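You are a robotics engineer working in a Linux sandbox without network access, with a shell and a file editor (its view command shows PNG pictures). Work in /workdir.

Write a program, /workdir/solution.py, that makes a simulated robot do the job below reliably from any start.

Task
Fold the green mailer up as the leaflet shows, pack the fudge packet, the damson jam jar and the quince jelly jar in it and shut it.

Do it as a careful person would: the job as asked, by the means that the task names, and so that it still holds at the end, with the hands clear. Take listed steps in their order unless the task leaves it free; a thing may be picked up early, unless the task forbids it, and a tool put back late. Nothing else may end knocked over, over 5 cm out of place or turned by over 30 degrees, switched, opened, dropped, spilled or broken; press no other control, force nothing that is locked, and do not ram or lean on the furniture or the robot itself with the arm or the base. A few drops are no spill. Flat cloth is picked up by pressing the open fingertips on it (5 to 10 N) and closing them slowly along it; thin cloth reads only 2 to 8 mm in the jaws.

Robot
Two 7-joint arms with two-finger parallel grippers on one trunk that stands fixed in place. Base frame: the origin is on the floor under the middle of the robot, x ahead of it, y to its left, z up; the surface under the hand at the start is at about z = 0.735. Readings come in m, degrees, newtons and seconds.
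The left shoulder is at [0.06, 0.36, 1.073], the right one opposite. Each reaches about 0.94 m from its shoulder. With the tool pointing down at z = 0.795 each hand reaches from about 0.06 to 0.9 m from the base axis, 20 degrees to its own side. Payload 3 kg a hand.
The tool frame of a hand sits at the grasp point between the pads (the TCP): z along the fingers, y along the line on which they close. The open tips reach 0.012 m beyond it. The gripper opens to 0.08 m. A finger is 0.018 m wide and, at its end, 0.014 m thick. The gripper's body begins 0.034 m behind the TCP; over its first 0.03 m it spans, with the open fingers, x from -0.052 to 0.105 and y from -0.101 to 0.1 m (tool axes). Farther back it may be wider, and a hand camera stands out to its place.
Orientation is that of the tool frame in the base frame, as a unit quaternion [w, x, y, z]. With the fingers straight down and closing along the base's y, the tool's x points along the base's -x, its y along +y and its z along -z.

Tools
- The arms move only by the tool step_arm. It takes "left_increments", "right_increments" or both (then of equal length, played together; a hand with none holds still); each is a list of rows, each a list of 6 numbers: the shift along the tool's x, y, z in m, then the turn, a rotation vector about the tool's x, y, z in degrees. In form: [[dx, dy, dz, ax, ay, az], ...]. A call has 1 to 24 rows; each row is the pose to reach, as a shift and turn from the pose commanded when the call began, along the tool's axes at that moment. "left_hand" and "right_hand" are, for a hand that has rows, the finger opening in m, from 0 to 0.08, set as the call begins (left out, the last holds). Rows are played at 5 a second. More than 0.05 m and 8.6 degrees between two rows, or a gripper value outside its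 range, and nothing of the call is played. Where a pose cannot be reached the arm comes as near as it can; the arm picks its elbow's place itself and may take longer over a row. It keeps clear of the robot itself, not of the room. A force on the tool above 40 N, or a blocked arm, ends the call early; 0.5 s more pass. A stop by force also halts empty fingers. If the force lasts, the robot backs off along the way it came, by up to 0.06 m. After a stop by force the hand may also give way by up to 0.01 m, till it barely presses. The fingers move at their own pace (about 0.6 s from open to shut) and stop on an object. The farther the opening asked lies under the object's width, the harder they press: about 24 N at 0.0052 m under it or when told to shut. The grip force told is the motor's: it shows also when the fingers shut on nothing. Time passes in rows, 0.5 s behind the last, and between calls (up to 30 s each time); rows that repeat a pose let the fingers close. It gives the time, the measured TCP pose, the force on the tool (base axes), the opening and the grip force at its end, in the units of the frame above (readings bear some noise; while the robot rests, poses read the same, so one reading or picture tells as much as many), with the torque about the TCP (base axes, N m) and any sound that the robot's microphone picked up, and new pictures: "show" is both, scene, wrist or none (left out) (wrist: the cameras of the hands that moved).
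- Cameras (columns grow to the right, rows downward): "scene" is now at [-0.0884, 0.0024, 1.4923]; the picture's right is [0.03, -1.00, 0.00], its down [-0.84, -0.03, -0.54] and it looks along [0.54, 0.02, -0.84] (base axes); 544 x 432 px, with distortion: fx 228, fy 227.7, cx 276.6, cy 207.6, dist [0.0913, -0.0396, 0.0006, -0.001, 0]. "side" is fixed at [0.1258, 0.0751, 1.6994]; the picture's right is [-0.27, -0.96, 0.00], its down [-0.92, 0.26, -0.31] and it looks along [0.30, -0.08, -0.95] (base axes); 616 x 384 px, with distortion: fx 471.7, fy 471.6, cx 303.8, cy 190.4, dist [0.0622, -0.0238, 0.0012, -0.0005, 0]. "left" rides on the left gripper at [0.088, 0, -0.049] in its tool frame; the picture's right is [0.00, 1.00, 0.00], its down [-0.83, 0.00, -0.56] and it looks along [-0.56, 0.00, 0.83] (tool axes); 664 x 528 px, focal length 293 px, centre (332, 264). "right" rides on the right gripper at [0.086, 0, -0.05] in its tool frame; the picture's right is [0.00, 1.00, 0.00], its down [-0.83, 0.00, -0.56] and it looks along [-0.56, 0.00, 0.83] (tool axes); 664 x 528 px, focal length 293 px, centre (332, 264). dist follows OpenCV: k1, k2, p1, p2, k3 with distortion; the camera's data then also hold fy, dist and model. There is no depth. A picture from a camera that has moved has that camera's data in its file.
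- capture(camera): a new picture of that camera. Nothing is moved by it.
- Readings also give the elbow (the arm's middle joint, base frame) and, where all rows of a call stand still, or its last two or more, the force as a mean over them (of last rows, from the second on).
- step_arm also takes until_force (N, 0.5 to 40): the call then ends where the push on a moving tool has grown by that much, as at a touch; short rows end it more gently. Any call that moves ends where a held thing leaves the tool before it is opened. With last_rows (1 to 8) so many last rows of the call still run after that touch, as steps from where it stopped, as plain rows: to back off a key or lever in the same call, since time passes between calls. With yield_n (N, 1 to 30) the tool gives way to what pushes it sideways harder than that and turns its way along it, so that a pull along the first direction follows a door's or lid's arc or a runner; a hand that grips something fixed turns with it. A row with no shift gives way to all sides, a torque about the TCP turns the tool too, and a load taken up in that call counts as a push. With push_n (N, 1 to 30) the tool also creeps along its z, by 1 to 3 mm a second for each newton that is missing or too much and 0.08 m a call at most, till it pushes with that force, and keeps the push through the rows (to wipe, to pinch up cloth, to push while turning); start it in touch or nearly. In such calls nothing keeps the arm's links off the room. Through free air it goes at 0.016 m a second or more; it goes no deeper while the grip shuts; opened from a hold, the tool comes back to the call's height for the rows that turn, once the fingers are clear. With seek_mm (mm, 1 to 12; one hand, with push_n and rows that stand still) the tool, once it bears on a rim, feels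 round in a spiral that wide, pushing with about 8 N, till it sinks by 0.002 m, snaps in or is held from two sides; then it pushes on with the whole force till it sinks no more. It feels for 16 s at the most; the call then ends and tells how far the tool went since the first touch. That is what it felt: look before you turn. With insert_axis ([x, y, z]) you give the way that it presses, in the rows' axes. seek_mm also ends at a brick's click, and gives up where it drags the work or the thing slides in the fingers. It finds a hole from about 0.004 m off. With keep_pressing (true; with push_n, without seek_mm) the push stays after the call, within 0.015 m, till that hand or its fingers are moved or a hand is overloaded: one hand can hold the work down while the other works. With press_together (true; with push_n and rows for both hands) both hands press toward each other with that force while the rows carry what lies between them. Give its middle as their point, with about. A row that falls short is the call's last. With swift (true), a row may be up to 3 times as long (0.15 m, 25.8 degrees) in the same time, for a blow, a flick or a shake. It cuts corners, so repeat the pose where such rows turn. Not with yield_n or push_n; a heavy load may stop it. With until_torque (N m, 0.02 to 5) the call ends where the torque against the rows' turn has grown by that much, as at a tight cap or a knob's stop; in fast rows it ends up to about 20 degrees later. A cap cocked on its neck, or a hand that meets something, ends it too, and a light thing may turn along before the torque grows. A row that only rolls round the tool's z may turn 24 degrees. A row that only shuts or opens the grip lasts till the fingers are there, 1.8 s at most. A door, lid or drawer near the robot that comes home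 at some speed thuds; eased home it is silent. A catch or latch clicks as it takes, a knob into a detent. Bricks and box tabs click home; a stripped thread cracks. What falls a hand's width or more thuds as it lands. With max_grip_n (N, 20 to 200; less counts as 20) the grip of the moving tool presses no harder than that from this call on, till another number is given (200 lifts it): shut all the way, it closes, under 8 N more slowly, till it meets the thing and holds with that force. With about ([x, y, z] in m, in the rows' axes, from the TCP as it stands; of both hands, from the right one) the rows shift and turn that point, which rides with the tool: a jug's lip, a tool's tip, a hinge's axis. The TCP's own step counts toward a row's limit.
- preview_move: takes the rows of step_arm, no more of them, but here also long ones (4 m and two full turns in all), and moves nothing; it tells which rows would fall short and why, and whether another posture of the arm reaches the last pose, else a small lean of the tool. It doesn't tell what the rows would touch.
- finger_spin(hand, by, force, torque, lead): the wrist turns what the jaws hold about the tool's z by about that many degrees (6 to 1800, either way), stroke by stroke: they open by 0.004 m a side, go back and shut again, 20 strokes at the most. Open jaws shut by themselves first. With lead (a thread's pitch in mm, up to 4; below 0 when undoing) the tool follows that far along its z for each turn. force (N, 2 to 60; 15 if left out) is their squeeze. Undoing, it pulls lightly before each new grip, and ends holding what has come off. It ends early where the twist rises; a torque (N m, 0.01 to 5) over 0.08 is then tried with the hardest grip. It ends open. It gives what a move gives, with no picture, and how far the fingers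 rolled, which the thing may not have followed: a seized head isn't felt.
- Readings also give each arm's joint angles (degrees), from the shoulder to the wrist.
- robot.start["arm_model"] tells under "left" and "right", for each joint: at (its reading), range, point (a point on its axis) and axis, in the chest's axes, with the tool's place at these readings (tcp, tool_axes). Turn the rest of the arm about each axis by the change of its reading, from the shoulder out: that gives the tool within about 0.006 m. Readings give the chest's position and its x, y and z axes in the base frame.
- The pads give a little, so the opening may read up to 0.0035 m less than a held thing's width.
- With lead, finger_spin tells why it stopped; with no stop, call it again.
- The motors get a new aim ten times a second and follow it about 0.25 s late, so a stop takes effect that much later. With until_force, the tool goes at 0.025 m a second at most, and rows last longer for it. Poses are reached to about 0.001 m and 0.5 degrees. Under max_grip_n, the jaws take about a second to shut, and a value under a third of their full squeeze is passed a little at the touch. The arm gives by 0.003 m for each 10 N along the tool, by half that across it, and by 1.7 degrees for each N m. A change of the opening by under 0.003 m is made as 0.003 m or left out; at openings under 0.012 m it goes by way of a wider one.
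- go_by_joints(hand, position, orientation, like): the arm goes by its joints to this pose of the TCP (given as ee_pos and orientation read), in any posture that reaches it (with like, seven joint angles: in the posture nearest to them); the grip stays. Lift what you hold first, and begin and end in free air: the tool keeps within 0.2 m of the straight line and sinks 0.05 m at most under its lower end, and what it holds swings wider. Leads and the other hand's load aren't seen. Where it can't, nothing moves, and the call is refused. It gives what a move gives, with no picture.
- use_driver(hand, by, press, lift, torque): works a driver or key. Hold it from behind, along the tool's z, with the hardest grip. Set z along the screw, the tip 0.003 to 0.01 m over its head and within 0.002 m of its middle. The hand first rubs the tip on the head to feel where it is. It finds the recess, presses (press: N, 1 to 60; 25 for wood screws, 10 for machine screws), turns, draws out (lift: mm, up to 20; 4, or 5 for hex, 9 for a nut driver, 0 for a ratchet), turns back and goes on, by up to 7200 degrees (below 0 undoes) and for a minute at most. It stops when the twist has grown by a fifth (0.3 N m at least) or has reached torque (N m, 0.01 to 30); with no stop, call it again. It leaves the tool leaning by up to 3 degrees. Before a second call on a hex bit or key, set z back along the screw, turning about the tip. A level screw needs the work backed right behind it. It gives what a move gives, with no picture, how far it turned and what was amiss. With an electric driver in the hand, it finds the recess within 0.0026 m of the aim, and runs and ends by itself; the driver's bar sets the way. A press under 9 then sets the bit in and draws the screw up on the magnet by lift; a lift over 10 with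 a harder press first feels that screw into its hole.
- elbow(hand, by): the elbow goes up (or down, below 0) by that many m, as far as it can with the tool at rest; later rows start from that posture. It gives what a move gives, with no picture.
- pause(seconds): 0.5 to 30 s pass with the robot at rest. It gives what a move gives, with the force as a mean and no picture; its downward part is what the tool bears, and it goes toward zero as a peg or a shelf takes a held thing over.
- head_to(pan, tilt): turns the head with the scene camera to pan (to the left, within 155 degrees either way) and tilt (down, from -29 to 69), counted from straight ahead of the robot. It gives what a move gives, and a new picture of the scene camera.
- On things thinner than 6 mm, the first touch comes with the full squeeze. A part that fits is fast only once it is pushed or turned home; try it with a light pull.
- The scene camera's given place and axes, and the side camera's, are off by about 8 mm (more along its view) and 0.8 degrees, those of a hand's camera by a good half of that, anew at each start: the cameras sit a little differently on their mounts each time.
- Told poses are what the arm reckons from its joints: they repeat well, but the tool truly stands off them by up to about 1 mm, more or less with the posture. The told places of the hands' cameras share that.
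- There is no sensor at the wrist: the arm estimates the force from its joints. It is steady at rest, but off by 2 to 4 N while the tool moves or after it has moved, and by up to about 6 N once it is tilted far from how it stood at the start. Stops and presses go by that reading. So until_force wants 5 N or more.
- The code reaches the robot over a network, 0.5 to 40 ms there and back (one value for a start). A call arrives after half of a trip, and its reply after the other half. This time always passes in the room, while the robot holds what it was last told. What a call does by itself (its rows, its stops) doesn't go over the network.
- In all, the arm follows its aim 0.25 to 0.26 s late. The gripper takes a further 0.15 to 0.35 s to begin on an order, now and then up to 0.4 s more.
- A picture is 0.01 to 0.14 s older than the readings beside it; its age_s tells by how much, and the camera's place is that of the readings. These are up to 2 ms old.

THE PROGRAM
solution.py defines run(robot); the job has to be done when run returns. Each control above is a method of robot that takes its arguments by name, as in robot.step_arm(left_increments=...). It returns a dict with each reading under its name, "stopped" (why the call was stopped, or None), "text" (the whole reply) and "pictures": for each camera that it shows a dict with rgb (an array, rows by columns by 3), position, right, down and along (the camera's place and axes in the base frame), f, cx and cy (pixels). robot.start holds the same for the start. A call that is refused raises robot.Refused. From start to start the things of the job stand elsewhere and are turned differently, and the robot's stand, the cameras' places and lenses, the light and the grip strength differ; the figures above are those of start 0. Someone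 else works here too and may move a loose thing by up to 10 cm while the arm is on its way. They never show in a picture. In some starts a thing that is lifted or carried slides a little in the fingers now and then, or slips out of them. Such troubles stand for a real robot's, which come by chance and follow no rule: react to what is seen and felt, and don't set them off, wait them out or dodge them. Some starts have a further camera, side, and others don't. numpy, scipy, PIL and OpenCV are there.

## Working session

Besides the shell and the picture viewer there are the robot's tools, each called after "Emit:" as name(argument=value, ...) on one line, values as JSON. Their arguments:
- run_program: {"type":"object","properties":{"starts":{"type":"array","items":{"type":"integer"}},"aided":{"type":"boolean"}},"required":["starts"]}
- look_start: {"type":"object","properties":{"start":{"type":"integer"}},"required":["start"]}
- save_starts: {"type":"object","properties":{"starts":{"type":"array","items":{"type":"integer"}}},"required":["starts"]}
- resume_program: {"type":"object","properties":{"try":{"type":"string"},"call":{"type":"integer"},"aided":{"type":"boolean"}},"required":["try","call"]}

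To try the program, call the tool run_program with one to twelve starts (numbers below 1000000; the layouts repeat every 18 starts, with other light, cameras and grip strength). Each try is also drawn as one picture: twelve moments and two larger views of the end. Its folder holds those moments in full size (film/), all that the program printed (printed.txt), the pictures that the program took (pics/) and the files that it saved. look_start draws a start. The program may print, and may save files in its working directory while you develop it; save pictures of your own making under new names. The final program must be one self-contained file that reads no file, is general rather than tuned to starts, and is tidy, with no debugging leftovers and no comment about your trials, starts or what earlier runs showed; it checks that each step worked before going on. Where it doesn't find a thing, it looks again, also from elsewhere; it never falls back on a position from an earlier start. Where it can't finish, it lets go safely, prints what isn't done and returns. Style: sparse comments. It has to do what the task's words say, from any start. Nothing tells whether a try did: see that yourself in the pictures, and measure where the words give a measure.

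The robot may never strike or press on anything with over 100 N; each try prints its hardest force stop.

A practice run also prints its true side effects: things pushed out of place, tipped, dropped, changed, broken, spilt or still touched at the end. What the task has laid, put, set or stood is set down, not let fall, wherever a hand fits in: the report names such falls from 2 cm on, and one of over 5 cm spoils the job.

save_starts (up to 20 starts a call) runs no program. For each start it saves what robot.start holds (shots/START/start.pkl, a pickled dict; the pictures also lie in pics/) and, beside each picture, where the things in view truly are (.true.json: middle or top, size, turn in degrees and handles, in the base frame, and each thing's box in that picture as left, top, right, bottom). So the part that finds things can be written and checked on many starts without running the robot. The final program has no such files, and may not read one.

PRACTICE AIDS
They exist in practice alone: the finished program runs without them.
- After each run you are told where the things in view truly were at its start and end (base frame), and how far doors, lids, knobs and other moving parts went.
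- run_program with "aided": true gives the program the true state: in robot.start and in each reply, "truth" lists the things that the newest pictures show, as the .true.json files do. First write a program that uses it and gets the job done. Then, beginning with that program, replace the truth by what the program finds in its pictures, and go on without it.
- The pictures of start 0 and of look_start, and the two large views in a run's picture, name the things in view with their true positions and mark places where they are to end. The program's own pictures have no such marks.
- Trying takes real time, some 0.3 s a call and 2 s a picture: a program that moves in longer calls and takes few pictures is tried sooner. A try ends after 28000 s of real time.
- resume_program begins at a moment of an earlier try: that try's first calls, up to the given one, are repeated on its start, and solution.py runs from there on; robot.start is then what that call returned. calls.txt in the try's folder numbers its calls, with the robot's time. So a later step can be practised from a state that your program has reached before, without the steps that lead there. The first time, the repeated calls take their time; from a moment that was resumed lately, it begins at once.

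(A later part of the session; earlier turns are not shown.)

```bash
cd /workdir/dev; cat v_eye.py; cat z_dbg.py
```

```text
def ramp(a, low, high):
    return np.clip((a - low) / (high - low), 0, 1)


class Picture:
    """A camera's picture, with its colours taken relative to the wooden table."""

    def __init__(self, data, mount):
        self.eye, self.mount = 1000 * vec(*data['position']), mount
        self.axes = np.array([data['right'], data['down'], data['along']], float)
        self.focal, self.centre = vec(data['f'], data.get('fy', data['f'])), vec(data['cx'], data['cy'])
        self.barrel = data.get('dist', (0, 0))[:2]
        r, g, b = cv2.split(np.log(cv2.GaussianBlur(np.float32(data['rgb']), (0, 0), .8) + 4))
        wood = (r - g > .03) & (r - g < .36) & (g - b > .15)
        green, blue, light = (c - (np.median(c[wood]) if wood.any() else 0) for c in (g - r, b - g, g))
        card = ramp(green, .05, .55)
        other = 1 - ramp(green, .3, .42)
        self.maps = {'card': card * ramp(blue, .6, .4),
                     'wood': ramp(abs(green), .16, .08) * ramp(blue, .22, .12),
                     'damson': ramp(blue, .3, .6) * ramp(green, .2, .1),
                     'quince': ramp(green, -.1, -.24) * ramp(blue, .3, .15),
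                     'fudge': ramp(green + blue, .03, .23) * ramp(blue, .34, .24) * ramp(light, .05, .25) * other,
                     'jar': ramp(np.hypot(green / .32, blue / .4), .15, .9) * other,
                     'packet': ramp(green + blue, .02, .24) * other}
        for name in 'damson', 'quince', 'fudge', 'jar', 'packet':
            self.maps[name] = cv2.morphologyEx(self.maps[name], cv2.MORPH_CLOSE, np.ones((3, 3)))

    def project(self, points):
        """Pixels and depths of points in the base frame."""
        tilt = Rotation.from_rotvec(self.mount[3:], degrees=True).as_matrix()
        p = ((points - self.eye) @ self.axes.T - self.mount[:3]) @ tilt
        xy = p[..., :2] / np.maximum(p[..., 2:], 1)
        r = np.minimum((xy ** 2).sum(-1, keepdims=True), 2.5)
        return self.centre + self.focal * xy * (1 + r * (self.barrel[0] + r * self.barrel[1])), p[..., 2]

    def read(self, name, pixels):
        return sample(self.maps[name], pixels)


def sample(image, pixels):
    return map_coordinates(image, np.moveaxis(pixels[..., ::-1], -1, 0), order=1)


def oblong(x0, x1, y0, y1):
    return (x0, y0), (x1, y0), (x1, y1), (x0, y1)


def prism(outline, low, high):
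    return np.array([(x, y, z) for z in (low, high) for x, y in outline], float)


EAR = (87.4, 51), (132.5, 51), (132.5, 94), (105, 110), (87.4, 110)
OUTLINES = {'base': oblong(-90.8, 90.8, -49, 49), 'front': oblong(-87.4, 87.4, -112, -49),
            'back': oblong(-87.4, 87.4, 49, 112), 'lid': oblong(-79.6, 79.6, 112, 206.6),
            'flap': [(s * x, y) for s in (-1, 1) for x, y in ((74.5, 206.6), (74.5, 245), (69, 258), (56, 263))]}
for _end, _s in (('L', -1), ('R', 1)):
    for _name, _outline in (
            ('fear', [(x, -y) for x, y in EAR]), ('bear', EAR), ('out', oblong(90.8, 153.8, -50, 50)),
            ('top', oblong(153.8, 160.6, -49, 49)), ('in', ((160.6, -45), (221.9, -42.5), (221.9, 42.5), (160.6, 45))),
            ('wing', ((79.6, 115), (96, 117), (112, 126), (126, 141), (133, 157), (133, 181), (79.6, 199)))):
        OUTLINES[_name + _end] = [(_s * x, y) for x, y in _outline]


class Thing(dict):
    """A place, a heading and fold angles, with the convex solids that they arrange."""

    def __init__(self, name, colour, edge, solid=None):
        super().__init__(dict.fromkeys(('x', 'y', 'z', 'yaw', *HINGES), 0.0), z=TABLE)
        self.name, self.colour, self.edge, self.solid = name, colour, edge, solid

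    def place(self):
        return vec(self['x'], self['y'], self['z'])

    def parts(self):
        if self.solid is not None:
            return [self.solid]
        return [prism(OUTLINES[k], -1.5, 1.5) @ R.T + t for k in OUTLINES for R, t in [panel(k, self)]]

    def solids(self):
        return [p @ rz(self['yaw']).T + self.place() for p in self.parts()]

    def spots(self):
        """Points that should show the thing's colour and, round an item, points that should not."""
        inside = np.vstack([(p[len(p) // 2:] - p[len(p) // 2:].mean(0)) * k + p[len(p) // 2:].mean(0)
                            for p in self.parts() for k in ((.7,) if self.solid is None else (.2, .5, .8))])
        if self.solid is None:
            return inside, np.full(len(inside), 1 / len(inside))
        around = prism(circle(62, 12), 0, 0)[:12]
        return np.vstack([inside, around]), np.r_[np.full(len(inside), 1 / len(inside)), np.full(12, -1 / 12)]


def circle(radius, n):
    return [(radius * cs(a), radius * sn(a)) for a in np.arange(n) * 360 / n]


def search(pictures, thing, xs, ys, yaws):
    """Puts the thing where its colour is on a grid of places, and tells how well that agrees (1 at best)."""
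    spots, weights = thing.spots()
    grid = np.stack(np.meshgrid(xs, ys, thing['z']), -1).reshape(-1, 1, 3)
    best = -1
    for yaw in yaws:
        points = grid + spots @ rz(yaw).T
        seen, known = 0, .3
        for picture in pictures:
            pixels = picture.project(points)[0]
            own = picture.read(thing.colour, pixels)
            seen, known = seen + own, known + np.maximum(own, picture.read('wood', pixels))
        score = seen / np.maximum(known, 1) @ weights
        if score.max() > best:
            best = score.max()
            thing['x'], thing['y'], _ = grid[score.argmax(), 0]
            thing['yaw'] = yaw
    return best


def outline(picture, solids):
    """Points on the expected silhouette, as blends of the solids' corners, and their outward normals."""
    pixels, depth = picture.project(np.vstack(solids))
    mask, blends, normals, first = np.zeros(picture.maps['wood'].shape, np.uint8), [], [], 0
    for solid in solids:
        own, first = np.arange(first, first + len(solid)), first + len(solid)
        if depth[own].min() < 25:
            continue
        hull = own[cv2.convexHull(np.float32(pixels[own]), returnPoints=False)[:, 0]]
        cv2.fillConvexPoly(mask, np.int32(pixels[hull] * 8), 1, shift=3)
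        for i, j in zip(hull, np.roll(hull, -1)):
            along = pixels[j] - pixels[i]
            n = min(int(np.hypot(*along) / 5 + .6), 60)
            blends += [(i, j, (k + .5) / n) for k in range(n)]
            normals += [vec(along[1], -along[0]) / (np.hypot(*along) + 1e-9)] * n
    blends, normals = np.reshape(blends, (-1, 3)), np.reshape(normals, (-1, 2))
    mix = np.zeros((len(blends), first))
    for ends, share in (blends[:, 0], 1 - blends[:, 2]), (blends[:, 1], blends[:, 2]):
        mix[np.arange(len(mix)), ends.astype(int)] = share
    free = sample(np.float32(1 - mask), picture.project(mix @ np.vstack(solids))[0] + 2.5 * normals) > .9
    return mix[free], normals[free]


def edges(picture, thing, reach):
    """Where the thing really ends against the table, within that many mm of each point of its outline."""
    solids = thing.solids()
    mix, normals = outline(picture, solids)
    pixels, depth = picture.project(mix @ np.vstack(solids))
    scale = picture.focal[0] / np.maximum(depth, 25)
    limit = np.clip(reach * scale, 2.5, 60)
    steps = np.arange(-int(limit.max(initial=3)) - 3, limit.max(initial=3) + 6)
    rays = pixels[:, None] + steps[:, None] * normals[:, None]
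    own, wood = picture.read(thing.edge, rays), picture.read('wood', rays)
    a, b = own[:, 2:-4], own[:, 3:-3]
    offset = steps[2:-4] + (a - .5) / np.maximum(a - b, 1e-3)
    clean = (own[:, :-6] + own[:, 1:-5] > 1.2) & (wood[:, 5:-1] + wood[:, 6:] > 1.2)
    far = np.where((a >= .5) & (b < .5) & clean, abs(offset), np.inf)
    offset, found = offset[np.arange(len(far)), far.argmin(1)], far.min(1) < limit
    margin = np.maximum(3, 4 * scale)[:, None] * normals
    wrong = ~found & (np.maximum(picture.read('wood', pixels - margin), picture.read(thing.colour, pixels + margin)) > .7)
    return (picture, mix[found], normals[found], (pixels * normals).sum(1)[found] + offset[found],
            np.maximum(.7, .6 * scale[found]), wrong.sum())


def fit(pictures, thing, loose, mounts=(), reaches=(24, 18, 12, 8, 5, 3, 3)):
    """Fits the loose numbers, given with their spreads, to the silhouettes; tells what share of these agrees."""
    free = [(thing, k, thing[k], spread) for k, spread in loose.items()]
    free += [(m, k, 0, spread) for m in mounts for k, spread in enumerate((6, 6, 6, .6, .6, .6))]
    spreads = vec(*[f[3] for f in free])
    for reach in reaches:
        found = [edges(p, thing, reach) for p in pictures]

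        def misses():
            corners = np.vstack(thing.solids())
            return np.concatenate([((p.project(mix @ corners)[0] * normals).sum(1) - goal) / noise
                                   for p, mix, normals, goal, noise, _ in found])

        miss, slopes = misses(), []
        for owner, k, _, _ in free:
            owner[k] += .01
            slopes.append((misses() - miss) / .01)
            owner[k] -= .01
        J, step = np.array(slopes).T, np.zeros(len(free))
        drift = vec(*[owner[k] - prior for owner, k, prior, _ in free])
        for _ in range(5):
            weight = .2 / (1 + ((miss + J @ step) / (reach / 3)) ** 2)
            step = -np.linalg.solve(J.T * weight @ J + np.diag(spreads ** -2), J.T * weight @ miss + drift / spreads ** 2)
        for (owner, k, _, _), d in zip(free, step):
            owner[k] += d
    good = (abs(miss + J @ step) < 2.5).sum()
    return good / (len(miss) + sum(f[5] for f in found) + 8)


def things():
    jar = prism(circle(21.6, 16), 0, 40)
    return (Thing('green mailer', 'card', 'card'), Thing('fudge packet', 'fudge', 'packet', prism(oblong(-39, 39, -21, 21), 0, 19)),
            Thing('damson jam jar', 'damson', 'jar', jar), Thing('quince jelly jar', 'quince', 'jar', jar))

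TRUE={'base':'green mailer','front':'front wall','back':'back wall','lid':'lid','flap':'tuck flap'}
for n,w in(('L','left'),('R','right')):
    for k,v in(('fear','front ear'),('bear','back ear'),('out','outer wall'),('top','wall top'),('in','inner wall'),('wing','lid wing')): TRUE[k+n]=w+' '+v
MID={'base':(0,0),'front':(0,-80),'back':(0,80.6),'lid':(0,159.4)}
for n,s in(('L',-1),('R',1)):
    for k,v in(('fear',(108.8,-79)),('bear',(108.8,79)),('out',(122.4,0)),('top',(157.3,0)),('in',(191.3,0)),('wing',(102.5,159.1))): MID[k+n]=(s*v[0],v[1])
TH={}
def trace(rig,reply):
    if 'as was asked' in (reply['stopped'] or ''): return
    ex=[l for l in reply['text'].split('\n') if not l.startswith(('time','left_','right_','chest','head','left joints','right joints','stops so','truth'))]
    print('  MSG',' | '.join(ex)[:260]); say(rig,'  ',*HANDS)
def say(rig,tag,*hs):
    for h in hs: print(f"{tag} {h[0]} p={rig.pose(h)[0].round().astype(int)} F={rig.force(h).round().astype(int)} o={rig.opening(h):.0f} q={np.round(rig.now[h+'_joint angles']).astype(int)}".replace('  ',' '))
def truth(rig,*cams):
    new={}
    for c in cams or ('scene',):
        for x in rig.call('capture',camera=c).get('truth') or (): new[x['name'].replace('green mailer ','')]=x
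    TH.update(new)
    folds={k:TH[v]['now'] for k,v in TRUE.items() if 'now' in TH.get(v,{})}
    def fresh(k): return k=='base' or (TRUE[k] in new and fresh(HINGES[k][0]))
    ks=[k for k in MID if TRUE[k] in new and fresh(k)]
    m=TH.get('green mailer')
    if len(ks)<2: return (m['centre'][0]*1000,m['centre'][1]*1000,m['yaw']),folds,new
    P=np.array([on(k,folds,*MID[k])[:2] for k in ks]); Q=np.array([new[TRUE[k]]['centre'][:2] for k in ks])*1000
    a=(P-P.mean(0))@[1,1j]; b=(Q-Q.mean(0))@[1,1j]; yaw=np.degrees(np.angle((b*a.conj()).sum()))
    return (*(Q.mean(0)-rz(yaw)[:2,:2]@P.mean(0)),yaw),folds,new
def look(rig,tag,*cams,only=None):
    pose,folds,new=truth(rig,*cams); m=TH['green mailer']
    d=rig.axes.T@(vec(*pose[:2],735)-rig.origin)
    print(tag,' '.join(f"{k}={v:.0f}{'?'*(TRUE[k] not in new)}" for k,v in folds.items() if abs(v)>2.5 and (only is None or k in only.split())),f"|{d[0]:.0f},{d[1]:.0f},{wrap(pose[2]-np.degrees(np.arctan2(rig.axes[1,0],rig.axes[0,0]))):.1f}",f"t{m['tilt']}"*(m['tilt']>0))
    return pose,folds
def see(rig,*cams):
    pose,folds,_=truth(rig,*cams); rig.frame(*pose); return pose,folds
COUNT=[0]
_call=Rig.call
def _counted(self,name,**kw):
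    COUNT[0]+=1; return _call(self,name,**kw)
Rig.call=_counted
def mark(t): print('@',COUNT[0],t)
def gf(rig,h): return f"g={rig.now[h+'_grip_force']:.1f}"+' CLICK'*('click' in rig.heard)
_truth=truth
def truth(rig,*cams):
    pose,folds,new=_truth(rig,*cams)
    if 'back wall' not in new:
        for k in('bearL','bearR'):
            if TRUE[k] in new:
                c=rz(-pose[2])@(vec(*new[TRUE[k]]['centre'])*1000-vec(*pose[:2],735))
                folds['back']=min(np.arange(20,110,.5),key=lambda a:np.linalg.norm(on(k,{**folds,'back':a},*MID[k])-c)); new['back wall']=0
    return pose,folds,new
ONLY='front back lid flap outL topL inL'
def st(rig,s,t):
    A=WORKER[s]; e=END[s]
    h=' | '.join(l for l in rig.heard.split('\n') if l and not l.startswith(('time','left_','right_','chest','head','left joints','right joints','stops so','truth')))[:160]
    F=rig.force(A).round(); M=(rig.axes.T@rig.now[A+'_moment']).round(2); g=gf(rig,A)
    pose,f,new=truth(rig,'left','right','scene'); f={**dict.fromkeys(TRUE,np.nan),**f}; o=f['out'+e]; t2=o+f['top'+e]; i=t2+f['in'+e]
    d=rig.axes.T@(vec(*pose[:2],735)-rig.origin)
    q=lambda k:'?'*(TRUE[k] not in new)
    print(t,f"f{f['front']:.0f}{q('front')} b{f['back']:.0f}{q('back')} l{f['lid']:.0f} o{o:.1f}{q('out'+e)} t{f['top'+e]:.1f}{q('top'+e)} tab{q('in'+e)}={90.83+63.02*cs(o)+6.78*cs(t2)+63.9*cs(i):.2f},{1.5+63.02*sn(o)+6.78*sn(t2)+63.9*sn(i):.1f}",g,f"op{rig.opening(A):.1f}",rig.pose(A)[0].round(),F,M,f"box{d[0]:.0f},{d[1]:.0f},{wrap(pose[2]-np.degrees(np.arctan2(rig.axes[1,0],rig.axes[0,0]))):.1f}",'T%s'%TH['green mailer']['tilt'],h)
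    return f
```

```bash
cd /workdir/dev; cat b_flat.py; cat m1.py
```

```text
def rest(rig, *hands, height=150):
    for h in hands:
        rig.rise(h, height)
        rig.jump(h, rig.local((vec(470, 340 * SIGN[h], rig.origin[2] + 230), DOWN)))


def slide_blank(rig, target):
    """Two fingertips turn and slide the flat blank, stroke by stroke."""
    hub = vec(0, 40, 0)
    for _ in range(8):
        (x, y, yaw), _ = see(rig)
        left = wrap(target[2] - yaw)
        if abs(left) < 3 and np.hypot(target[0] - x, target[1] - y) < 10:
            return
        a = left / max(1, np.ceil(abs(left) / 60))
        rig.frame()
        start, end = vec(x, y, 0) + rz(yaw) @ hub, vec(*target[:2], 0) + rz(target[2]) @ hub

        def poses(t, z):
            line = a * (t - .5)
            return {h: at(hand(180 + line, line + 90 * SIGN[h], 8),
                          start + (end - start) * t + rz(line) @ vec(0, 115 * SIGN[h], z), y=14 * SIGN[h]) for h in HANDS}

        def play(*marks, **kw):
            rig.move({h: [poses(*m)[h] for m in marks] for h in HANDS}, **kw)

        for h in HANDS:
            rig.jump(h, poses(0, 120)[h])
        play((0, 12), jaws=dict.fromkeys(HANDS, 0))
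        play((0, -2), step=3)
        play(*[(t, -2) for t in np.linspace(0, 1, 13)], step=10)
        play((1, 10), (1, 120))
        rest(rig, *HANDS)
        look(rig,'slid')
    raise Trouble('the blank did not slide into place')


def hold_down(rig, h, point, toward, force=18, jaws=45):
    """Presses two fingertips on flat card, with the wrist leaning out of the way."""
    R = hand(toward + 180, toward, 45)
    rig.travel(h, at(R, (*point, 15), -9), 150, jaws)
    rig.go(h, at(R, (*point, 3 - force / 2.4), -9), step=3)


def pad(lean, y, z):
    """The pose that puts the lower edge of the outer open finger's pad there."""
    return at(hand(180, -90, lean), (40, y, z), y=-40)


def lift_edge(rig):
    """A pad bears on the front edge and carries it up until the back crease keeps it off the table."""
    rig.travel('right', pad(3, -124, 7), 100, 80)
    floor = rig.probe('right', (0, 0, -2.5), 5)[2] - pad(3, 0, 0)[0][2]
    rig.go('right', pad(3, -121, floor + .1))
    crease = rig.probe('right', (0, 2.5, 0), 7)[1] - pad(3, 0, 0)[0][1] + 160.3

    def arc(a):
        r = 161 - np.interp(a, (0, 30), (3, 5))
        return pad(3, crease - r * cs(a), floor + .1 + r * sn(a))

    rig.go('right', arc(0), step=1)
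    rig.go('right', *map(arc, np.r_[1:8, 8:49:2]), shifted(arc(48), 0, -30, 6), step=8)
    return crease - 49


def wall_pose(base, wall, height=47, x=40, camera=180):
    """The pose that holds the front wall at one slope while the base is rolled up to another."""
    p = vec(x, 49 - 98 * cs(base) - height * cs(wall), 1.5 + 98 * sn(base) + height * sn(wall))
    return p, rx(90 - wall) @ hand(camera)


def scoop_wall(rig):
    """The same finger goes under the raised edge, carries it up, and the jaws shut on the wall."""
    def under(a, lean):
        return pad(lean, 49 - 161 * cs(a) + 27 * sn(lean), 161 * sn(a) - 27 * cs(lean))

    rig.travel('right', pad(40, -150, 14), 80, swivel=0)
    rig.go('right', pad(40, -102, 14), *[under(a, 42) for a in (14, 20, 26, 33)], step=8)
    look(rig,'under','right'); say(rig,'under','right')
    rig.grip('right', 0)


def roll(rig, height, *slopes, **kw):
    """Carries the held front wall through these pairs of base and wall slopes."""
    path = [wall_pose(*(np.array(a) + t * np.subtract(b, a)), height)
            for a, b in zip(slopes, slopes[1:]) for t in np.linspace(0, 1, 9)[1:]]
    rig.go('right', *path, step=10, swing=5, **kw)


def crease_back(rig):
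    """Rolls the base up over the lid, and returns how high up the front wall is held."""
    _, y, z = rig.pose('right')[0]
    height = np.hypot(49 - y, z - 1.5) - 98
    roll(rig, height, (47, 48), (74, 72), (44, 48))
    rig.by('left', 0, 0, 20, step=10)
    hold_down(rig, 'left', (-45, 198), 90, 15, 70)
    roll(rig, height, (44, 48), (92, 86))
    height = rig.probe('right', (0, 0, -2.5), 9, 7)[2] - 99.5
    print('height',height); look(rig,'92','right','scene')
    roll(rig, height, (92, 86), (118, 100), strict=False)
    say(rig,'122',*HANDS); look(rig,'122','right','scene')
    roll(rig, height, (108, 95), (70, 70))
    return height
def park(rig,h,p,yaw,z,to):
    R=hand(180+yaw); rig.travel(h,(vec(*p,z),R),150,75); rig.grip(h,0,5); rig.travel(h,(vec(*to,z+.5),DOWN),90,step=15); rig.grip(h,70); rig.by(h,0,0,100)
def run(robot):
    rig=Rig(robot); rest(rig,*HANDS); truth(rig)
    J=sorted([vec(*TH[k]['centre'][:2])*1000 for k in('damson jam jar','quince jelly jar')],key=lambda p:p[0])
    park(rig,'left',J[0],0,24,(380,470)); park(rig,'left',J[1],0,24,(500,470))
    f=TH['fudge packet']; park(rig,'right',vec(*f['centre'][:2])*1000,wrap(f['yaw'],180),15,(420,-440))
    rest(rig,*HANDS)
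    slide_blank(rig,(480,-60,0)); see(rig)
    fold_front(rig); look(rig,'front'); see(rig)
    raise_lid(rig); look(rig,'lid')
```

```bash
cd /workdir/dev; cat c_side.py; cat m6.py m7.py
```

```text
WORKER = {1: 'left', -1: 'right'}
END = {1: 'R', -1: 'L'}


def front_grip(s, slope, height=47):
    """Holds the front wall at the end away from side s."""
    return on('front', {'front': slope}, -s * (68 if s < 0 else 56), -49 - height), rx(90 - slope) @ hand(90 + 90 * s, 90 + 90 * s, 25)


def drawn_back(pose, by):
    return pose[0] - by * pose[1][:, 2], pose[1]


def take_front(rig, s, slope):
    """Comes down leaning outward, so that the camera passes a side wall that stands."""
    h, held = WORKER[-s], max(slope, 62)
    first = np.clip(slope - 14, 62, 66)
    R = front_grip(s, first)[1]
    rig.travel(h, (front_grip(s, min(slope, first), 95)[0], R), 200, 54, 25)
    rig.go(h, (front_grip(s, min(slope, first))[0], R), (front_grip(s, slope)[0], front_grip(s, held)[1]), step=10, swing=5)
    rig.grip(h, 0)
    rig.go(h, front_grip(s, held), step=5)


def let_go(rig, h, jaws=40):
    rig.grip(h, jaws, 3)
    up = np.cross((1, 0, 0), rig.aim(h)[1][:, 1])
    rig.by(h, *(60 * up * np.sign(up[2])), step=20)


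def carry(rig, h, target):
    """Moves the held mailer to a place and heading."""
    held, yaw = rig.aim(h), np.degrees(np.arctan2(rig.axes[1, 0], rig.axes[0, 0]))
    start, path = vec(*rig.origin[:2], yaw), []
    way = vec(*target) - start
    way[2] = wrap(way[2])
    for t in np.linspace(0, 1, 13):
        rig.frame(*(start + t * way))
        path.append(rig.world(shifted(held, 0, 0, 4)))
    rig.go(h, *map(rig.local, path), held, step=20)


def sideways(s, lean=58):
    return hand(90 + 90 * s, 90 - 90 * s, lean)


def fold_ears(rig, s, folds):
    h, R = WORKER[s], sideways(s)
    for ear, wall, y in (('bear', 'back', 1), ('fear', 'front', -1)):
        def pose(e, gap=0):
            p, _ = against(R, ear + END[s], {**folds, ear + END[s]: e}, s * 119.4, y * 70, gap=gap)
            up = vec(0, y * cs(folds[wall]), sn(folds[wall]))
            return p + up * (36 - p[2]) / up[2], R

        before = shifted(pose(0, 16), s * 40, 0, 3)
        if y > 0:
            rig.travel(h, before, 150, 0)
        else:
            rig.go(h, before)
        rig.go(h, pose(0, 16), *map(pose, range(10, 121, 10)), step=8)
        rig.by(h, s * 65, 0, 5)


def raise_side(rig, s, folds):
    h, other, R, name = WORKER[s], WORKER[-s], sideways(s), END[s]

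    def pose(a, r):
        return against(R, 'out' + name, {'out' + name: a}, s * (90.8 + r), 0)

    rig.go(h, at(R, (s * 250, 0, 45)))
    rig.by(other, 0, 0, 75, step=15)
    rig.go(h, at(R, (s * 250, 0, 27)), at(R, (s * 190, 0, 27)), step=20)
    rig.by(other, 0, 0, -75, step=10)
    rig.go(h, *[pose(a, np.interp(a, (20, 40, 55, 90), (100, 88, 66, 52))) for a in range(20, 121, 5)], step=10)
    rig.call('pause', seconds=25)
    look(rig,'up',h,'scene')
    rig.go(h, shifted(pose(120, 52), s * 70, 0, 60), at(R, (s * 230, 0, 140)))


def lid_push(s, slope, back=0):
    """One open finger bears on the outside of the wing away from side s."""
    R = hand(90 + 90 * s, 90 + 90 * s, 40)
    return at(R, on('back', {'back': slope}, -s * 88, 174) - vec(0, 28, 0) - back * R[:, 2])


def raise_lid(rig, s, slope):
    h = WORKER[-s]
    rig.travel(h, shifted(lid_push(s, slope, 60), 0, 28, 0), 220, 56)
    rig.go(h, shifted(lid_push(s, slope), 0, 28, 0), step=15)
    rig.go(h, *[lid_push(s, a) for a in np.linspace(slope + 8, 94, 10)], step=6)


def straddle(s, x, y, z, lean=0):
    """Fingers either side of the side wall; x, y, z place the middle between their tips."""
    return at(ry(-s * lean) @ hand(-90, -90, 22) @ rz(-s * lean), (s * x, y, z))


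def hook(rig, s, y, z, lean=0):
    """The inner finger draws the inner wall over the ears and down."""
    h = WORKER[s]
    rig.travel(h, straddle(s, 240, y, 86), 200, 64, 25)
    way = (195, 88), (155, 106), (129, 107), (112, 101), (102, 88), (98, 73), (94, 58), (88, 50)
    rig.go(h, *[straddle(s, a, y, b) for a, b in way], straddle(s, 87.7, y, z, lean), step=10)


def bear(rig, h, force):
    """Sets the downward push of a hand; true if a click was heard."""
    for _ in range(12):
        miss = force - rig.force(h)[2]
        if abs(miss) < 1.5:
            break
        moved = rig.by(h, 0, 0, -np.clip(miss / 3.3, -4, 2.5), step=1, strict=False)
        if 'click' in rig.heard:
            return True
        if not moved and 'limit' in rig.heard:
            break
    return False


def trap_ears(rig, s, back):
    """Rolls the first side over while the front and back walls stand, so that it keeps both up."""
    h, other = WORKER[s], WORKER[-s]
    rig.go(other, front_grip(s, 90), step=3)
    hook(rig, s, -18, 42, 5)
    rig.probe(h, (0, 0, -2), 12, 12); print(); st(rig,s,'palm')
    rig.grip(other, 20)
    rig.by(h, 0, 3, 0, step=1)
    let_go(rig, other, 26)
    rest(rig, other)
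    raise_lid(rig, s, back); st(rig,s,'lid')
    rig.by(h, 0, 3, -2, step=2)
    rig.grip(h, 26, 5)
    (p, R), Q, palm = rig.aim(h), ry(3.3 * s), vec(11 * s, -49, 64)
    p = palm + Q @ (p - palm) + vec(1.5 * s, 0, 0)
    rig.go(h, (p, Q @ R), (p + vec(s, 0, 1), straddle(s, 0, 0, 0)[1]), step=1, swing=1)
    rig.by(other, 0, 25, 0, step=5)
    rig.by(other, -60 * s, 30, 60)
    rest(rig, other); st(rig,s,'P'); mark('P')
    centre_palm(rig, s)


def centre_palm(rig, s):
    """With the front wall held, the palm moves from the roll's end to its middle."""
    h = WORKER[s]
    take_front(rig, s, 82)
    rig.go(WORKER[-s], front_grip(s, 89), step=3)
    bear(rig, h, 9)
    rig.grip(h, 18, 12); st(rig,s,'18')
    z = rig.pose(h)[0][2] - straddle(s, 0, 0, 0)[0][2]
    rig.go(h, straddle(s, 87.4, -15, z + 5), step=1.5); st(rig,s,'up')
    rig.go(h, straddle(s, 87.4, 0, z + 4.5), step=3); st(rig,s,'moved')


def latch(rig, s):
    """The jaws sweep the tab over its slot and then hold it there lightly while the palm presses it home."""
    h = WORKER[s]

    def loosen(jaws):
        rig.grip(h, jaws, 8)
        rig.goal[h] = rig.measured(h)

    for jaws in (9, 0, 0):
        rig.grip(h, jaws, 8); st(rig,s,'shut')
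        for _ in range(4):
            if rig.opening(h) > 11:
                rig.by(h, 0, 0, .8); st(rig,s,'jam')
        if rig.opening(h) > 11:
            loosen(rig.opening(h) + 3)
            continue
        for more in (.2, .6, 1):
            if rig.now[h + '_grip_force'] > 12:
                bear(rig, h, 15)
                loosen(rig.opening(h) + more); st(rig,s,'light')
        if bear(rig, h, 30):
            return
        st(rig,s,'30')
        loosen(16); st(rig,s,'open')
        if bear(rig, h, 37):
            return
        st(rig,s,'37')
        bear(rig, h, 6)
        rig.by(h, 0, 0, 4, step=2)
    raise Trouble('the tab did not click into its slot')


def leave_side(rig, s):
    h = WORKER[s]
    rig.grip(h, 50)
    rig.by(h, 0, -20, 75, step=15)
    rest(rig, h)
ONLY='front back outL topL inL fearL bearL'
def run(robot):
    rig=Rig(robot); COUNT[0]=111
    _,f=see(rig,'right','scene'); rig.grip('right',0)
    carry(rig,'right',(470,0,90)); let_go(rig,'right'); _,f=see(rig,'right','scene')
    for s in (1,-1):
        A,B=WORKER[s],WORKER[-s]
        take_front(rig,s,f['front'])
        if s<0: let_go(rig,A)
        _,f=see(rig,B,'scene'); mark('held')
        fold_ears(rig,s,f); raise_side(rig,s,f); _,f=look(rig,'side',A,'scene'); mark('side')
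    rig.go(B,*[front_grip(s,a) for a in (72,80,87)],step=5); see(rig,'left','scene'); look(rig,'B','left','scene'); mark('front')
    hook(rig,s); mark('hooked')
    let_go(rig,B,30); _,f=look(rig,'free','left','right','scene',only=ONLY); say(rig,'',A); mark('free')
ONLY='front back outL topL inL fearL bearL outR topR inR fearR bearR'
def run(robot):
    rig=Rig(robot); COUNT[0]=242; s=-1; A,B=WORKER[s],WORKER[-s]; _,f=see(rig,"left","right","scene")
    centre_palm(rig,s); latch(rig,s); st(rig,s,'latched'); leave_side(rig,s); _,f=look(rig,'one',A,B,'scene'); see(rig,A,B,'scene'); mark('one')
    s=1; A,B=B,A
    take_front(rig,s,f['front']); let_go(rig,A); rig.go(B,front_grip(s,89),step=3); rest(rig,A); see(rig,A,B,'scene'); mark('handed')
    hook(rig,s,0,31); rig.grip(A,26); let_go(rig,B,26); rest(rig,B); st(rig,s,'hooked'); mark('hooked')
    latch(rig,s); st(rig,s,'latched'); mark('latched')
    leave_side(rig,s); look(rig,'two','left','right','scene'); mark('two')
```

```bash
cd /workdir/dev; cat d_pack.py m9.py e_shut.py; ls m*.py
```

```text
def nip(rig, h, width):
    """Closes the jaws in steps until they hold something soft."""
    for jaws in width + np.arange(7, -19, -3):
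        rig.grip(h, jaws, 6, max_grip_n=20)
        if rig.now[h + '_grip_force'] > 6:
            return
    raise Trouble('the jaws shut on nothing')


def stow(rig, h, R, down, end, width):
    """Lowers what the hand holds into the box where there is room, and slides it to its place."""
    rig.by(h, 0, 0, 12, step=5)
    rig.by(h, 0, 0, 130, step=16)
    rig.jump(h, at(R, (down[0], down[1] - 15, 165)), 25)
    rig.go(h, at(R, (*down[:2], 100)), step=12)
    rig.go(h, at(R, down), step=7)
    rig.go(h, at(R, end), step=5)
    say(rig,'down',h)
    rig.grip(h, width + 4)
    rig.go(h, at(R, (*end[:2], 75)), step=12)
    rig.go(h, at(R, (end[0], end[1] - 30, 150)))
ONLY='lid flap wingL wingR back'
def where(rig,k):
    x=TH[k]; print(k,(rig.axes.T@(vec(*x['centre'])*1000-rig.origin)).round(),round(wrap(x['yaw']-90,180)),x['tilt'])
def run(robot):
    rig=Rig(robot); COUNT[0]=460; see(rig,'left','right','scene'); h='right'; R=hand(-90,-90,20)
    k='fudge packet'; p=rig.axes.T@(vec(*TH[k]['centre'])*1000-rig.origin)
    rig.travel(h,at(R,(*p[:2],5)),150,70); nip(rig,h,36)
    stow(rig,h,ry(6)@R,(-32,0,25.5),(-35,0,25.5),rig.opening(h)+1); look(rig,'fudge',h,'scene',only=''); where(rig,k); rest(rig,h); h='left'; R=hand(-90,-90,22)
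    for k,a,b in(('damson jam jar',(26,17,33.5),(0,19,32.5)),('quince jelly jar',(33,-19,33.5),(33,-17,32.5))):
        see(rig,'left','right','scene'); p=rig.axes.T@(vec(*TH[k]['centre'])*1000-rig.origin)
        rig.travel(h,at(R,(*p[:2],29)),150,70); rig.grip(h,0,6)
        stow(rig,h,R,a,b,43); look(rig,'jar',h,'scene',only=''); where(rig,k)
    rest(rig,h); see(rig,'left','right','scene'); [where(rig,k) for k in TH if 'jar' in k or 'fudge' in k]; mark('packed')
    hold_flap(rig,1); crease_wing(rig,-1,20); rig.call('pause',seconds=10); leave_wing(rig,-1); rig.grip('left',40); rig.by('left',0,0,60); rest(rig,'left')
    see(rig,'left','right','scene'); mark('R')
    hold_flap(rig,-1); crease_wing(rig,1,0); mark('L')
    shut(rig,-1)


LID = vec(0, 50, 0)


def above(s, lean=0):
    return rx(lean) @ hand(90 - 90 * s, 90 - 90 * s, 10)


def hold_flap(rig, s):
    h = WORKER[s]
    rig.travel(h, at(above(s), LID + (0, 0, 185)), 250, 40, 25)
    rig.grip(h, 0)


def swing(R, hinge, outward, a, jaws, gap=0):
    """The pose in which the front finger has carried a tab round its hinge by that angle."""
    along, normal = outward * cs(a) - vec(0, sn(a), 0), outward * sn(a) + vec(0, cs(a), 0)
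    return at(R, hinge + 38 * along + normal * (1.5 + gap + 7 * abs(cs(a))) + vec(0, jaws / 2 + 7, 0))


def crease_wing(rig, s, last):
    """One finger carries the wing round, then the jaws squeeze it toward the lid until it keeps a right angle."""
    h, R, hinge, outward = WORKER[s], sideways(s, 86), LID + (s * 79.6, 0, 112), vec(s, 0, 0)
    start = swing(R, hinge, outward, 0, 60, 14)
    rig.travel(h, shifted(start, s * 50, 0, 0), 200, 60, 25)
    rig.go(h, start, *[swing(R, hinge, outward, a, 60) for a in range(10, 121, 10)], step=8)
    rig.go(h, at(R, hinge + (-28 * s, -5, 0)), step=5)
    for jaws in (44, 30, 20, 10, 0):
        if jaws >= last:
            rig.go(h, *[at(R, hinge + (-28 * s, max(jaws / 2 - 35, min(2 - jaws / 2, -1.5)), 0))] * 3, jaws=jaws, step=5)


def leave_wing(rig, s):
    rig.grip(WORKER[s], 60)
    rig.by(WORKER[s], s * 90, 0, 0, step=15)
    rest(rig, WORKER[s])


def vee(s, lid, flap, jaws, x=0):
    """The pose in which one fingertip bears on the lid and the other on the flap."""
    R, folds = above(s, .85 * lid), {'back': 89.5, 'lid': lid, 'flap': flap}
    ridge, across = on('lid', folds, x, 206.6), R[:, 1] * np.sign(R[1, 1])
    normals = -np.array([panel(k, folds)[0][1:, 2] for k in ('lid', 'flap')])
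    yz = np.linalg.solve(normals, 1.5 - jaws / 2 * (normals @ across[1:]) * (1, -1))
    return at(R, ridge + (0, *yz))


def shut(rig, s):
    h, R, hinge, up = WORKER[s], above(s), LID + (-15 * s, 0, 159), vec(0, 0, 1)
    rig.grip(h, 60)
    rig.by(h, 0, 0, 45, step=15)
    start = swing(R, hinge, up, 0, 60, 12)
    rig.go(h, shifted(start, 0, 0, 35), start, step=15)
    rig.go(h, *[swing(R, hinge, up, a, 60) for a in range(10, 111, 10)], step=8)
    look(rig,'110',h,'scene',only=ONLY); say(rig,'',h)
    rig.go(h, *[vee(s, -1, 112, 29, -15 * s)] * 4, jaws=29, step=5)
    look(rig,'V',h,'scene',only=ONLY); say(rig,'',h)
    rig.grip(WORKER[-s], 60)
    rig.by(WORKER[-s], -s * 70, 0, 0, step=15)
    look(rig,'V',h,'scene',only=ONLY); see(rig,'left','right','scene'); mark('V')
    lower_lid(rig, s)


def lower_lid(rig, s):
    h, other = WORKER[s], WORKER[-s]
    R = sideways(-s, 75)
    rig.go(other, at(R, (-s * 120, -5, 95)), at(R, (-s * 86, -5, 83)), jaws=44, step=12)
    rig.probe(other, (0, 0, -2), 10, 9); say(rig,'pin',other)
    for a,b in((6,20),(20,40),(40,52),(52,60)):
        rig.go(h, *[vee(s, l, 114, 29, -15 * s) for l in np.linspace(a, b, 6)], step=6)
        look(rig,f'L{b} {gf(rig,h)} {rig.force(h).round()}',h,'scene',only=ONLY)
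    mark('in')

    def press(lid, lean):
        R = above(s, lean)
        return at(R, on('lid', {'back': 89.5, 'lid': lid}, -15 * s, 189, -1.5), y=14.5 * np.sign(R[1, 1]))

    rig.go(h, press(63, 45), press(67, 30), press(72, 15), step=3, swing=5); look(rig,f'72 {rig.force(h).round()}',h,'scene',only=ONLY)
    rig.go(h, press(80, 8), press(86, 3), step=3); look(rig,f'86 {rig.force(h).round()}',h,'scene',only=ONLY)
    print(rig.probe(h,(0,0,-1.5),10,10)); look(rig,'press',h,'scene',only=ONLY)
    rig.call('pause',seconds=30); rig.by(h,0,0,40,step=10); look(rig,'free',h,'scene',only=ONLY); rig.by(other,-40*s,0,40); rest(rig,*HANDS); rig.call('pause',seconds=30); look(rig,'end',h,'scene',only=ONLY)
m1.py
m10.py
m2.py
m3.py
m4.py
m5.py
m6.py
m7.py
m8.py
m9.py
```

View /workdir/start0/pics/000_scene.png

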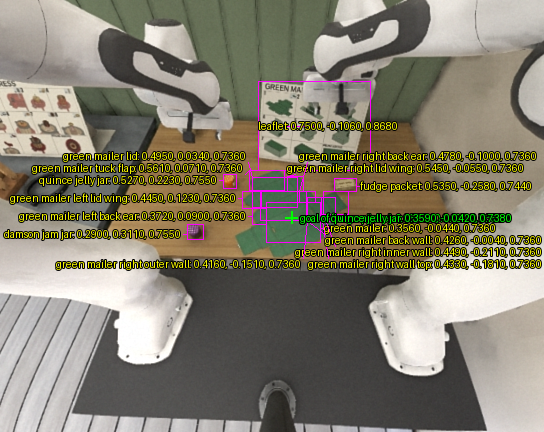

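```bash
cd /workdir/dev; cat vis.py tv1.py lay.py; python3 lay.py 2>&1 | cut -c1-220; ls ../runs | tail -5; ls ../runs/121_start4; cat m4.py m5.py m3.py
```

```text
exec(open('/workdir/dev/a_base.py').read()); exec(open('/workdir/dev/v_eye.py').read())
import pickle,json,glob,time
def draw(p,rgb,*ts,up=1):
    im=cv2.resize(np.ascontiguousarray(rgb[...,::-1]),None,fx=up,fy=up,interpolation=cv2.INTER_CUBIC)
    for t in ts:
        S=t.solids(); mix,n=outline(p,S)
        for u in p.project(mix@np.vstack(S))[0]: cv2.circle(im,tuple(np.int32((u+.5)*up)),1,(0,0,255),-1)
        _,mix,n,g,_,_=edges(p,t,3); u=p.project(mix@np.vstack(S))[0]
        for u in u+n*(g-(u*n).sum(1))[:,None]: cv2.circle(im,tuple(np.int32((u+.5)*up)),1,(0,255,255),-1)
    return im
from vis import *
for i in range(18):
    T={}
    for f in glob.glob(f'/workdir/shots/{i}/pics/*.true.json'):
        for x in json.load(open(f))['things']: T[x['name']]=x
    st=pickle.load(open(f'/workdir/shots/{i}/start.pkl','rb')); t0=time.time()
    P=[Picture(st['pictures'][c],np.zeros(6)) for c in('scene',)]; o=''
    for t in things():
        if t.solid is None: s=search(P,t,np.arange(280,700,15),np.arange(-200,330,15),np.arange(0,360,10))
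        else: s=search(P,t,np.arange(220,800,7),np.arange(-560,600,7),np.arange(0,180,20) if 'fudge' in t.name else [0])
        q=fit(P,t,dict(x=30,y=30,yaw=20) if 'jar' not in t.name else dict(x=20,y=20)); x=T[t.name]
        o+=f"| {s:.2f} {q:.2f} {t['x']-1000*x['centre'][0]:4.0f}{t['y']-1000*x['centre'][1]:4.0f}"+(f"{wrap(t['yaw']-x['yaw'],360 if t.solid is None else 180):4.0f}" if 'jar' not in t.name else '')
    print(i,o,f'{time.time()-t0:.1f}')
import json,glob,pickle,numpy as np
for s in range(18):
    T={}
    for f in glob.glob(f'../shots/{s}/**/*.true.json',recursive=True):
        for t in json.load(open(f))['things']: T[t['name']]=t
    st=pickle.load(open(f'../shots/{s}/start.pkl','rb'))
    f=lambda n:'-' if n not in T else f"{T[n]['centre'][0]:.2f},{T[n]['centre'][1]:.2f},{T[n].get('yaw',0):.0f}"
    print(s,'box',f('green mailer'),'z',T['green mailer']['centre'][2],'fudge',f('fudge packet'),'dam',f('damson jam jar'),'qui',f('quince jelly jar'),'leaf',f('leaflet'),list(st['pictures'])[3:],np.round(st['left_ee_pos'],2),np.round(st['right_ee_pos'],2),[k for k in T if 'mailer' not in k and k not in('fudge packet','damson jam jar','quince jelly jar','leaflet')])
0 box 0.36,-0.04,-61 z 0.736 fudge 0.54,-0.26,-79 dam 0.29,0.31,96 qui 0.53,0.22,25 leaf 0.75,-0.11,-99 ['side'] [0.5  0.26 1.01] [ 0.58 -0.15  1.05] []
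1 box 0.42,0.03,-27 z 0.736 fudge 0.38,-0.29,75 dam 0.38,0.29,81 qui 0.62,0.23,76 leaf 0.77,0.11,-94 ['side'] [0.55 0.25 1.04] [ 0.6  -0.16  1.05] []
2 box 0.46,-0.00,-85 z 0.736 fudge 0.62,-0.19,-12 dam 0.59,0.19,-38 qui 0.36,0.20,64 leaf - ['side'] [0.47 0.21 1.02] [ 0.5  -0.19  1.04] []
3 box 0.58,0.19,-150 z 0.736 fudge 0.51,-0.20,-143 dam 0.59,0.44,93 qui 0.45,0.42,147 leaf - ['side'] [0.46 0.36 1.08] [ 0.61 -0.03  0.97] []
4 box 0.46,0.04,40 z 0.736 fudge 0.34,-0.24,117 dam 0.41,0.29,-87 qui 0.56,0.28,-8 leaf - ['side'] [0.61 0.34 1.02] [ 0.41 -0.06  1.05] []
5 box 0.45,0.08,137 z 0.736 fudge 0.32,-0.26,107 dam 0.31,0.46,128 qui 0.45,0.38,-121 leaf - ['side'] [0.49 0.36 1.05] [ 0.51 -0.08  1.02] []
6 box 0.44,0.03,-96 z 0.736 fudge 0.54,-0.38,52 dam 0.50,0.37,26 qui 0.56,0.22,-138 leaf - ['side'] [0.45 0.27 1.07] [ 0.53 -0.21  1.08] []
7 box 0.48,0.08,-85 z 0.736 fudge 0.51,-0.33,-1 dam 0.39,0.25,-52 qui 0.54,0.46,-59 leaf 0.89,0.06,-89 ['side'] [0.48 0.39 1.  ] [ 0.67 -0.13  1.  ] []
8 box 0.50,0.13,132 z 0.736 fudge 0.62,-0.18,-25 dam 0.44,0.38,124 qui 0.63,0.33,92 leaf 0.91,-0.04,-88 ['side'] [0.46 0.3  0.99] [ 0.68 -0.05  1.07] []
9 box 0.45,0.14,106 z 0.736 fudge 0.40,-0.35,-40 dam 0.47,0.36,-94 qui 0.35,0.42,-51 leaf 0.78,0.04,-102 ['side'] [0.46 0.48 1.05] [ 0.48 -0.04  1.04] []
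10 box 0.46,0.02,76 z 0.736 fudge 0.35,-0.23,-80 dam 0.34,0.28,-125 qui 0.35,0.41,-57 leaf - ['side'] [0.47 0.32 1.06] [ 0.41 -0.04  1.06] []
11 box 0.42,0.11,-99 z 0.736 fudge 0.51,-0.32,-52 dam 0.32,0.38,64 qui 0.51,0.35,160 leaf 0.79,0.13,-92 ['side'] [0.56 0.42 1.07] [ 0.54 -0.03  0.99] []
12 box 0.55,0.04,119 z 0.736 fudge 0.49,-0.33,70 dam 0.48,0.43,-137 qui 0.57,0.27,5 leaf - ['side'] [0.45 0.31 1.  ] [ 0.53 -0.19  1.02] []
13 box 0.51,-0.04,88 z 0.736 fudge 0.38,-0.27,-131 dam 0.41,0.22,-154 qui 0.66,0.28,-75 leaf - ['side'] [0.5  0.26 0.99] [ 0.53 -0.19  0.99] []
14 box 0.45,0.06,109 z 0.736 fudge 0.44,-0.17,37 dam 0.30,0.23,134 qui 0.35,0.36,63 leaf - ['side'] [0.47 0.39 0.99] [ 0.53 -0.06  0.98] []
15 box 0.53,0.18,-79 z 0.736 fudge 0.54,-0.22,15 dam 0.70,0.39,-158 qui 0.40,0.36,46 leaf - ['side'] [0.4  0.34 0.99] [ 0.63 -0.01  1.07] []
16 box 0.44,0.05,-92 z 0.736 fudge 0.61,-0.26,2 dam 0.31,0.27,-125 qui 0.50,0.32,134 leaf - ['side'] [0.59 0.35 0.97] [ 0.58 -0.16  1.07] ['jute twine ball']
17 box 0.43,-0.01,144 z 0.736 fudge 0.54,-0.23,41 dam 0.36,0.27,-58 qui 0.31,0.17,-4 leaf - ['side'] [0.49 0.21 1.07] [ 0.5  -0.13  1.07] []
117_start4
118_start4
119_start4
120_start4
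121_start4
calls.txt
film
film.png
pics
printed.txt
solution.py
def run(robot):
    rig=Rig(robot); COUNT[0]=111
    see(rig,'right','scene'); h=41.4
    def f(): return truth(rig,'right')[1]['front']
    for t in (0,0,0,30,30,0):
        rig.grip('right',0); roll(rig,h,(0,75),(0,106)); a=f()
        if t: rig.call('pause',seconds=t)
        roll(rig,h,(0,106),(0,75)); rig.grip('right',60); b=f(); rig.call('pause',seconds=10); print(t,a,b,f())
    look(rig,'end','right','scene')
import re
def run(robot):
    rig=Rig(robot)
    rig.jump('right',at(DOWN,(250,-100,100)))
    def pv(p,R):
        p0,R0=rig.goal['right']; a=rig.world(at(R,(p[0],p[1],100))); b=rig.world(at(R,p))
        rows=[[*map(float,R0.T@(x-p0)/1000),*map(float,Rotation.from_matrix(R0.T@Q).as_rotvec(degrees=True))] for x,Q in(a,b)]
        t=robot.preview_move(right_increments=rows)['text']; m=re.search(r'short by ([\d.]+)',t)
        return (round(p[2]+1000*float(m.group(1))) if m else 'ok')
    for nm,R in(('down',DOWN),('B20',hand(0,180,20)),('A0',hand(-90))):
      for y in(-50,100):
        print(nm,y,[(x,pv((x,y,-30),R)) for x in(150,155,160,165,170,175,180,190,200,220,240,260)])
def edge_lift(rig,x=10,want=10.5,over=5,co=.3,top=30):
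    h='right'; R=rx(-over)@hand(-90)
    rig.travel(h, at(R, (x, -124, 8), -9), 100, 0)
    rig.go(h, at(R, (x, -119, 1.5), -9), at(R, (x, -116, -.3), -9), step=2)
    f0=rig.force(h)[1]; y=-109
    for _ in range(6):
        rig.go(h, at(R,(x,y,-.3),-9), step=1.5); f=f0-rig.force(h)[1]; print(' y',round(y,1),'f',round(f,1),rig.force(h).round(),rig.force('left').round())
        if f>want-1.5: break
        y+=min(3,(want-f)/2.2)
    r=-49-y
    rig.go(h, *[at(rx(-a*co) @ R, (x, -49 - r * cs(a), r * sn(a) - .3), -9) for a in np.arange(0, top + .1, 3)[1:]])
    p,Q=rig.pose(h); c=p+Q@vec(-9,0,TIP); fo=truth(rig,h)[1]; e=on('front',fo,0,-112,-1.5)
    print('F',rig.force(h).round(),rig.force('left').round(),'slip',round(c[2]-e[2],1),'front',fo['front'],'back',fo['back'],'tilt',TH['green mailer']['tilt'])
def run(robot):
    rig=Rig(robot); COUNT[0]=34
    see(rig)
    hold_down(rig, 'left', (-10, 15), 90, True, 19); say(rig,'hold','left')
    edge_lift(rig)
    R = hand(-90, -90, 15)
    rig.go('right', at(R, (10, -94, 25), -9), step=2, swing=3)
    look(rig,'ramp','right'); say(rig,'ramp','right')
    def arc(a0,a1,**kw): rig.go('right', *[at(R, on('front', {'front': a}, 10, -94, -1.5), -9) for a in np.linspace(a0,a1,int(abs(a1-a0)/5)+1)],**kw)
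    arc(40,90); look(rig,'90','right'); say(rig,'90','right'); arc(90,40); look(rig,'rel','right')
    arc(40,90); rig.call('pause',seconds=30); arc(90,40); look(rig,'rel after 30s','right')
    rig.call('pause',seconds=30); look(rig,'30s later','right')
    arc(40,115); look(rig,'115','right'); say(rig,'115','right'); arc(115,45); look(rig,'rel','right')
    arc(45,115); rig.call('pause',seconds=30); arc(115,45); look(rig,'rel after 30s','right')
    rig.call('pause',seconds=30); look(rig,'30s later','right'); mark('end')
```

```bash
cd /workdir/runs/121_start4; ls pics | head; ls pics | wc -l; cat pics/$(ls pics | grep json | head -1) | cut -c1-600; head -3 calls.txt | cut -c1-200; tail -3 calls.txt | cut -c1-200; du -sh /workdir/runs; df -h /workdir | tail -1; cat /workdir/dev/last.sh
```

```text
629_scene.json
629_scene.png
630_left.json
630_left.png
631_right.json
631_right.png
632_scene.json
632_scene.png
642_right.json
642_right.png
44
{"position": [-0.085, 0.0038, 1.4964], "right": [0.0481, -0.9988, 0.0], "down": [-0.8082, -0.0389, -0.5877], "along": [0.587, 0.0283, -0.8091], "f": 256.1, "cx": 276.6, "cy": 207.6, "fy": 255.8, "dist": [0.0913, -0.0396, 0.0006, -0.001, 0], "model": "radial", "age_s": 0.03}
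1 2.2 s step_arm
2 2.2 s capture
3 3.9 s step_arm
630 876.4 s pause
631 876.4 s capture
632 876.4 s capture
1.5G	/workdir/runs
/dev/vda        252G  3.0G   79G   4% /
#!/bin/bash
d=$(ls -d /workdir/runs/* | tail -1); echo $d; cat $d/printed.txt
```

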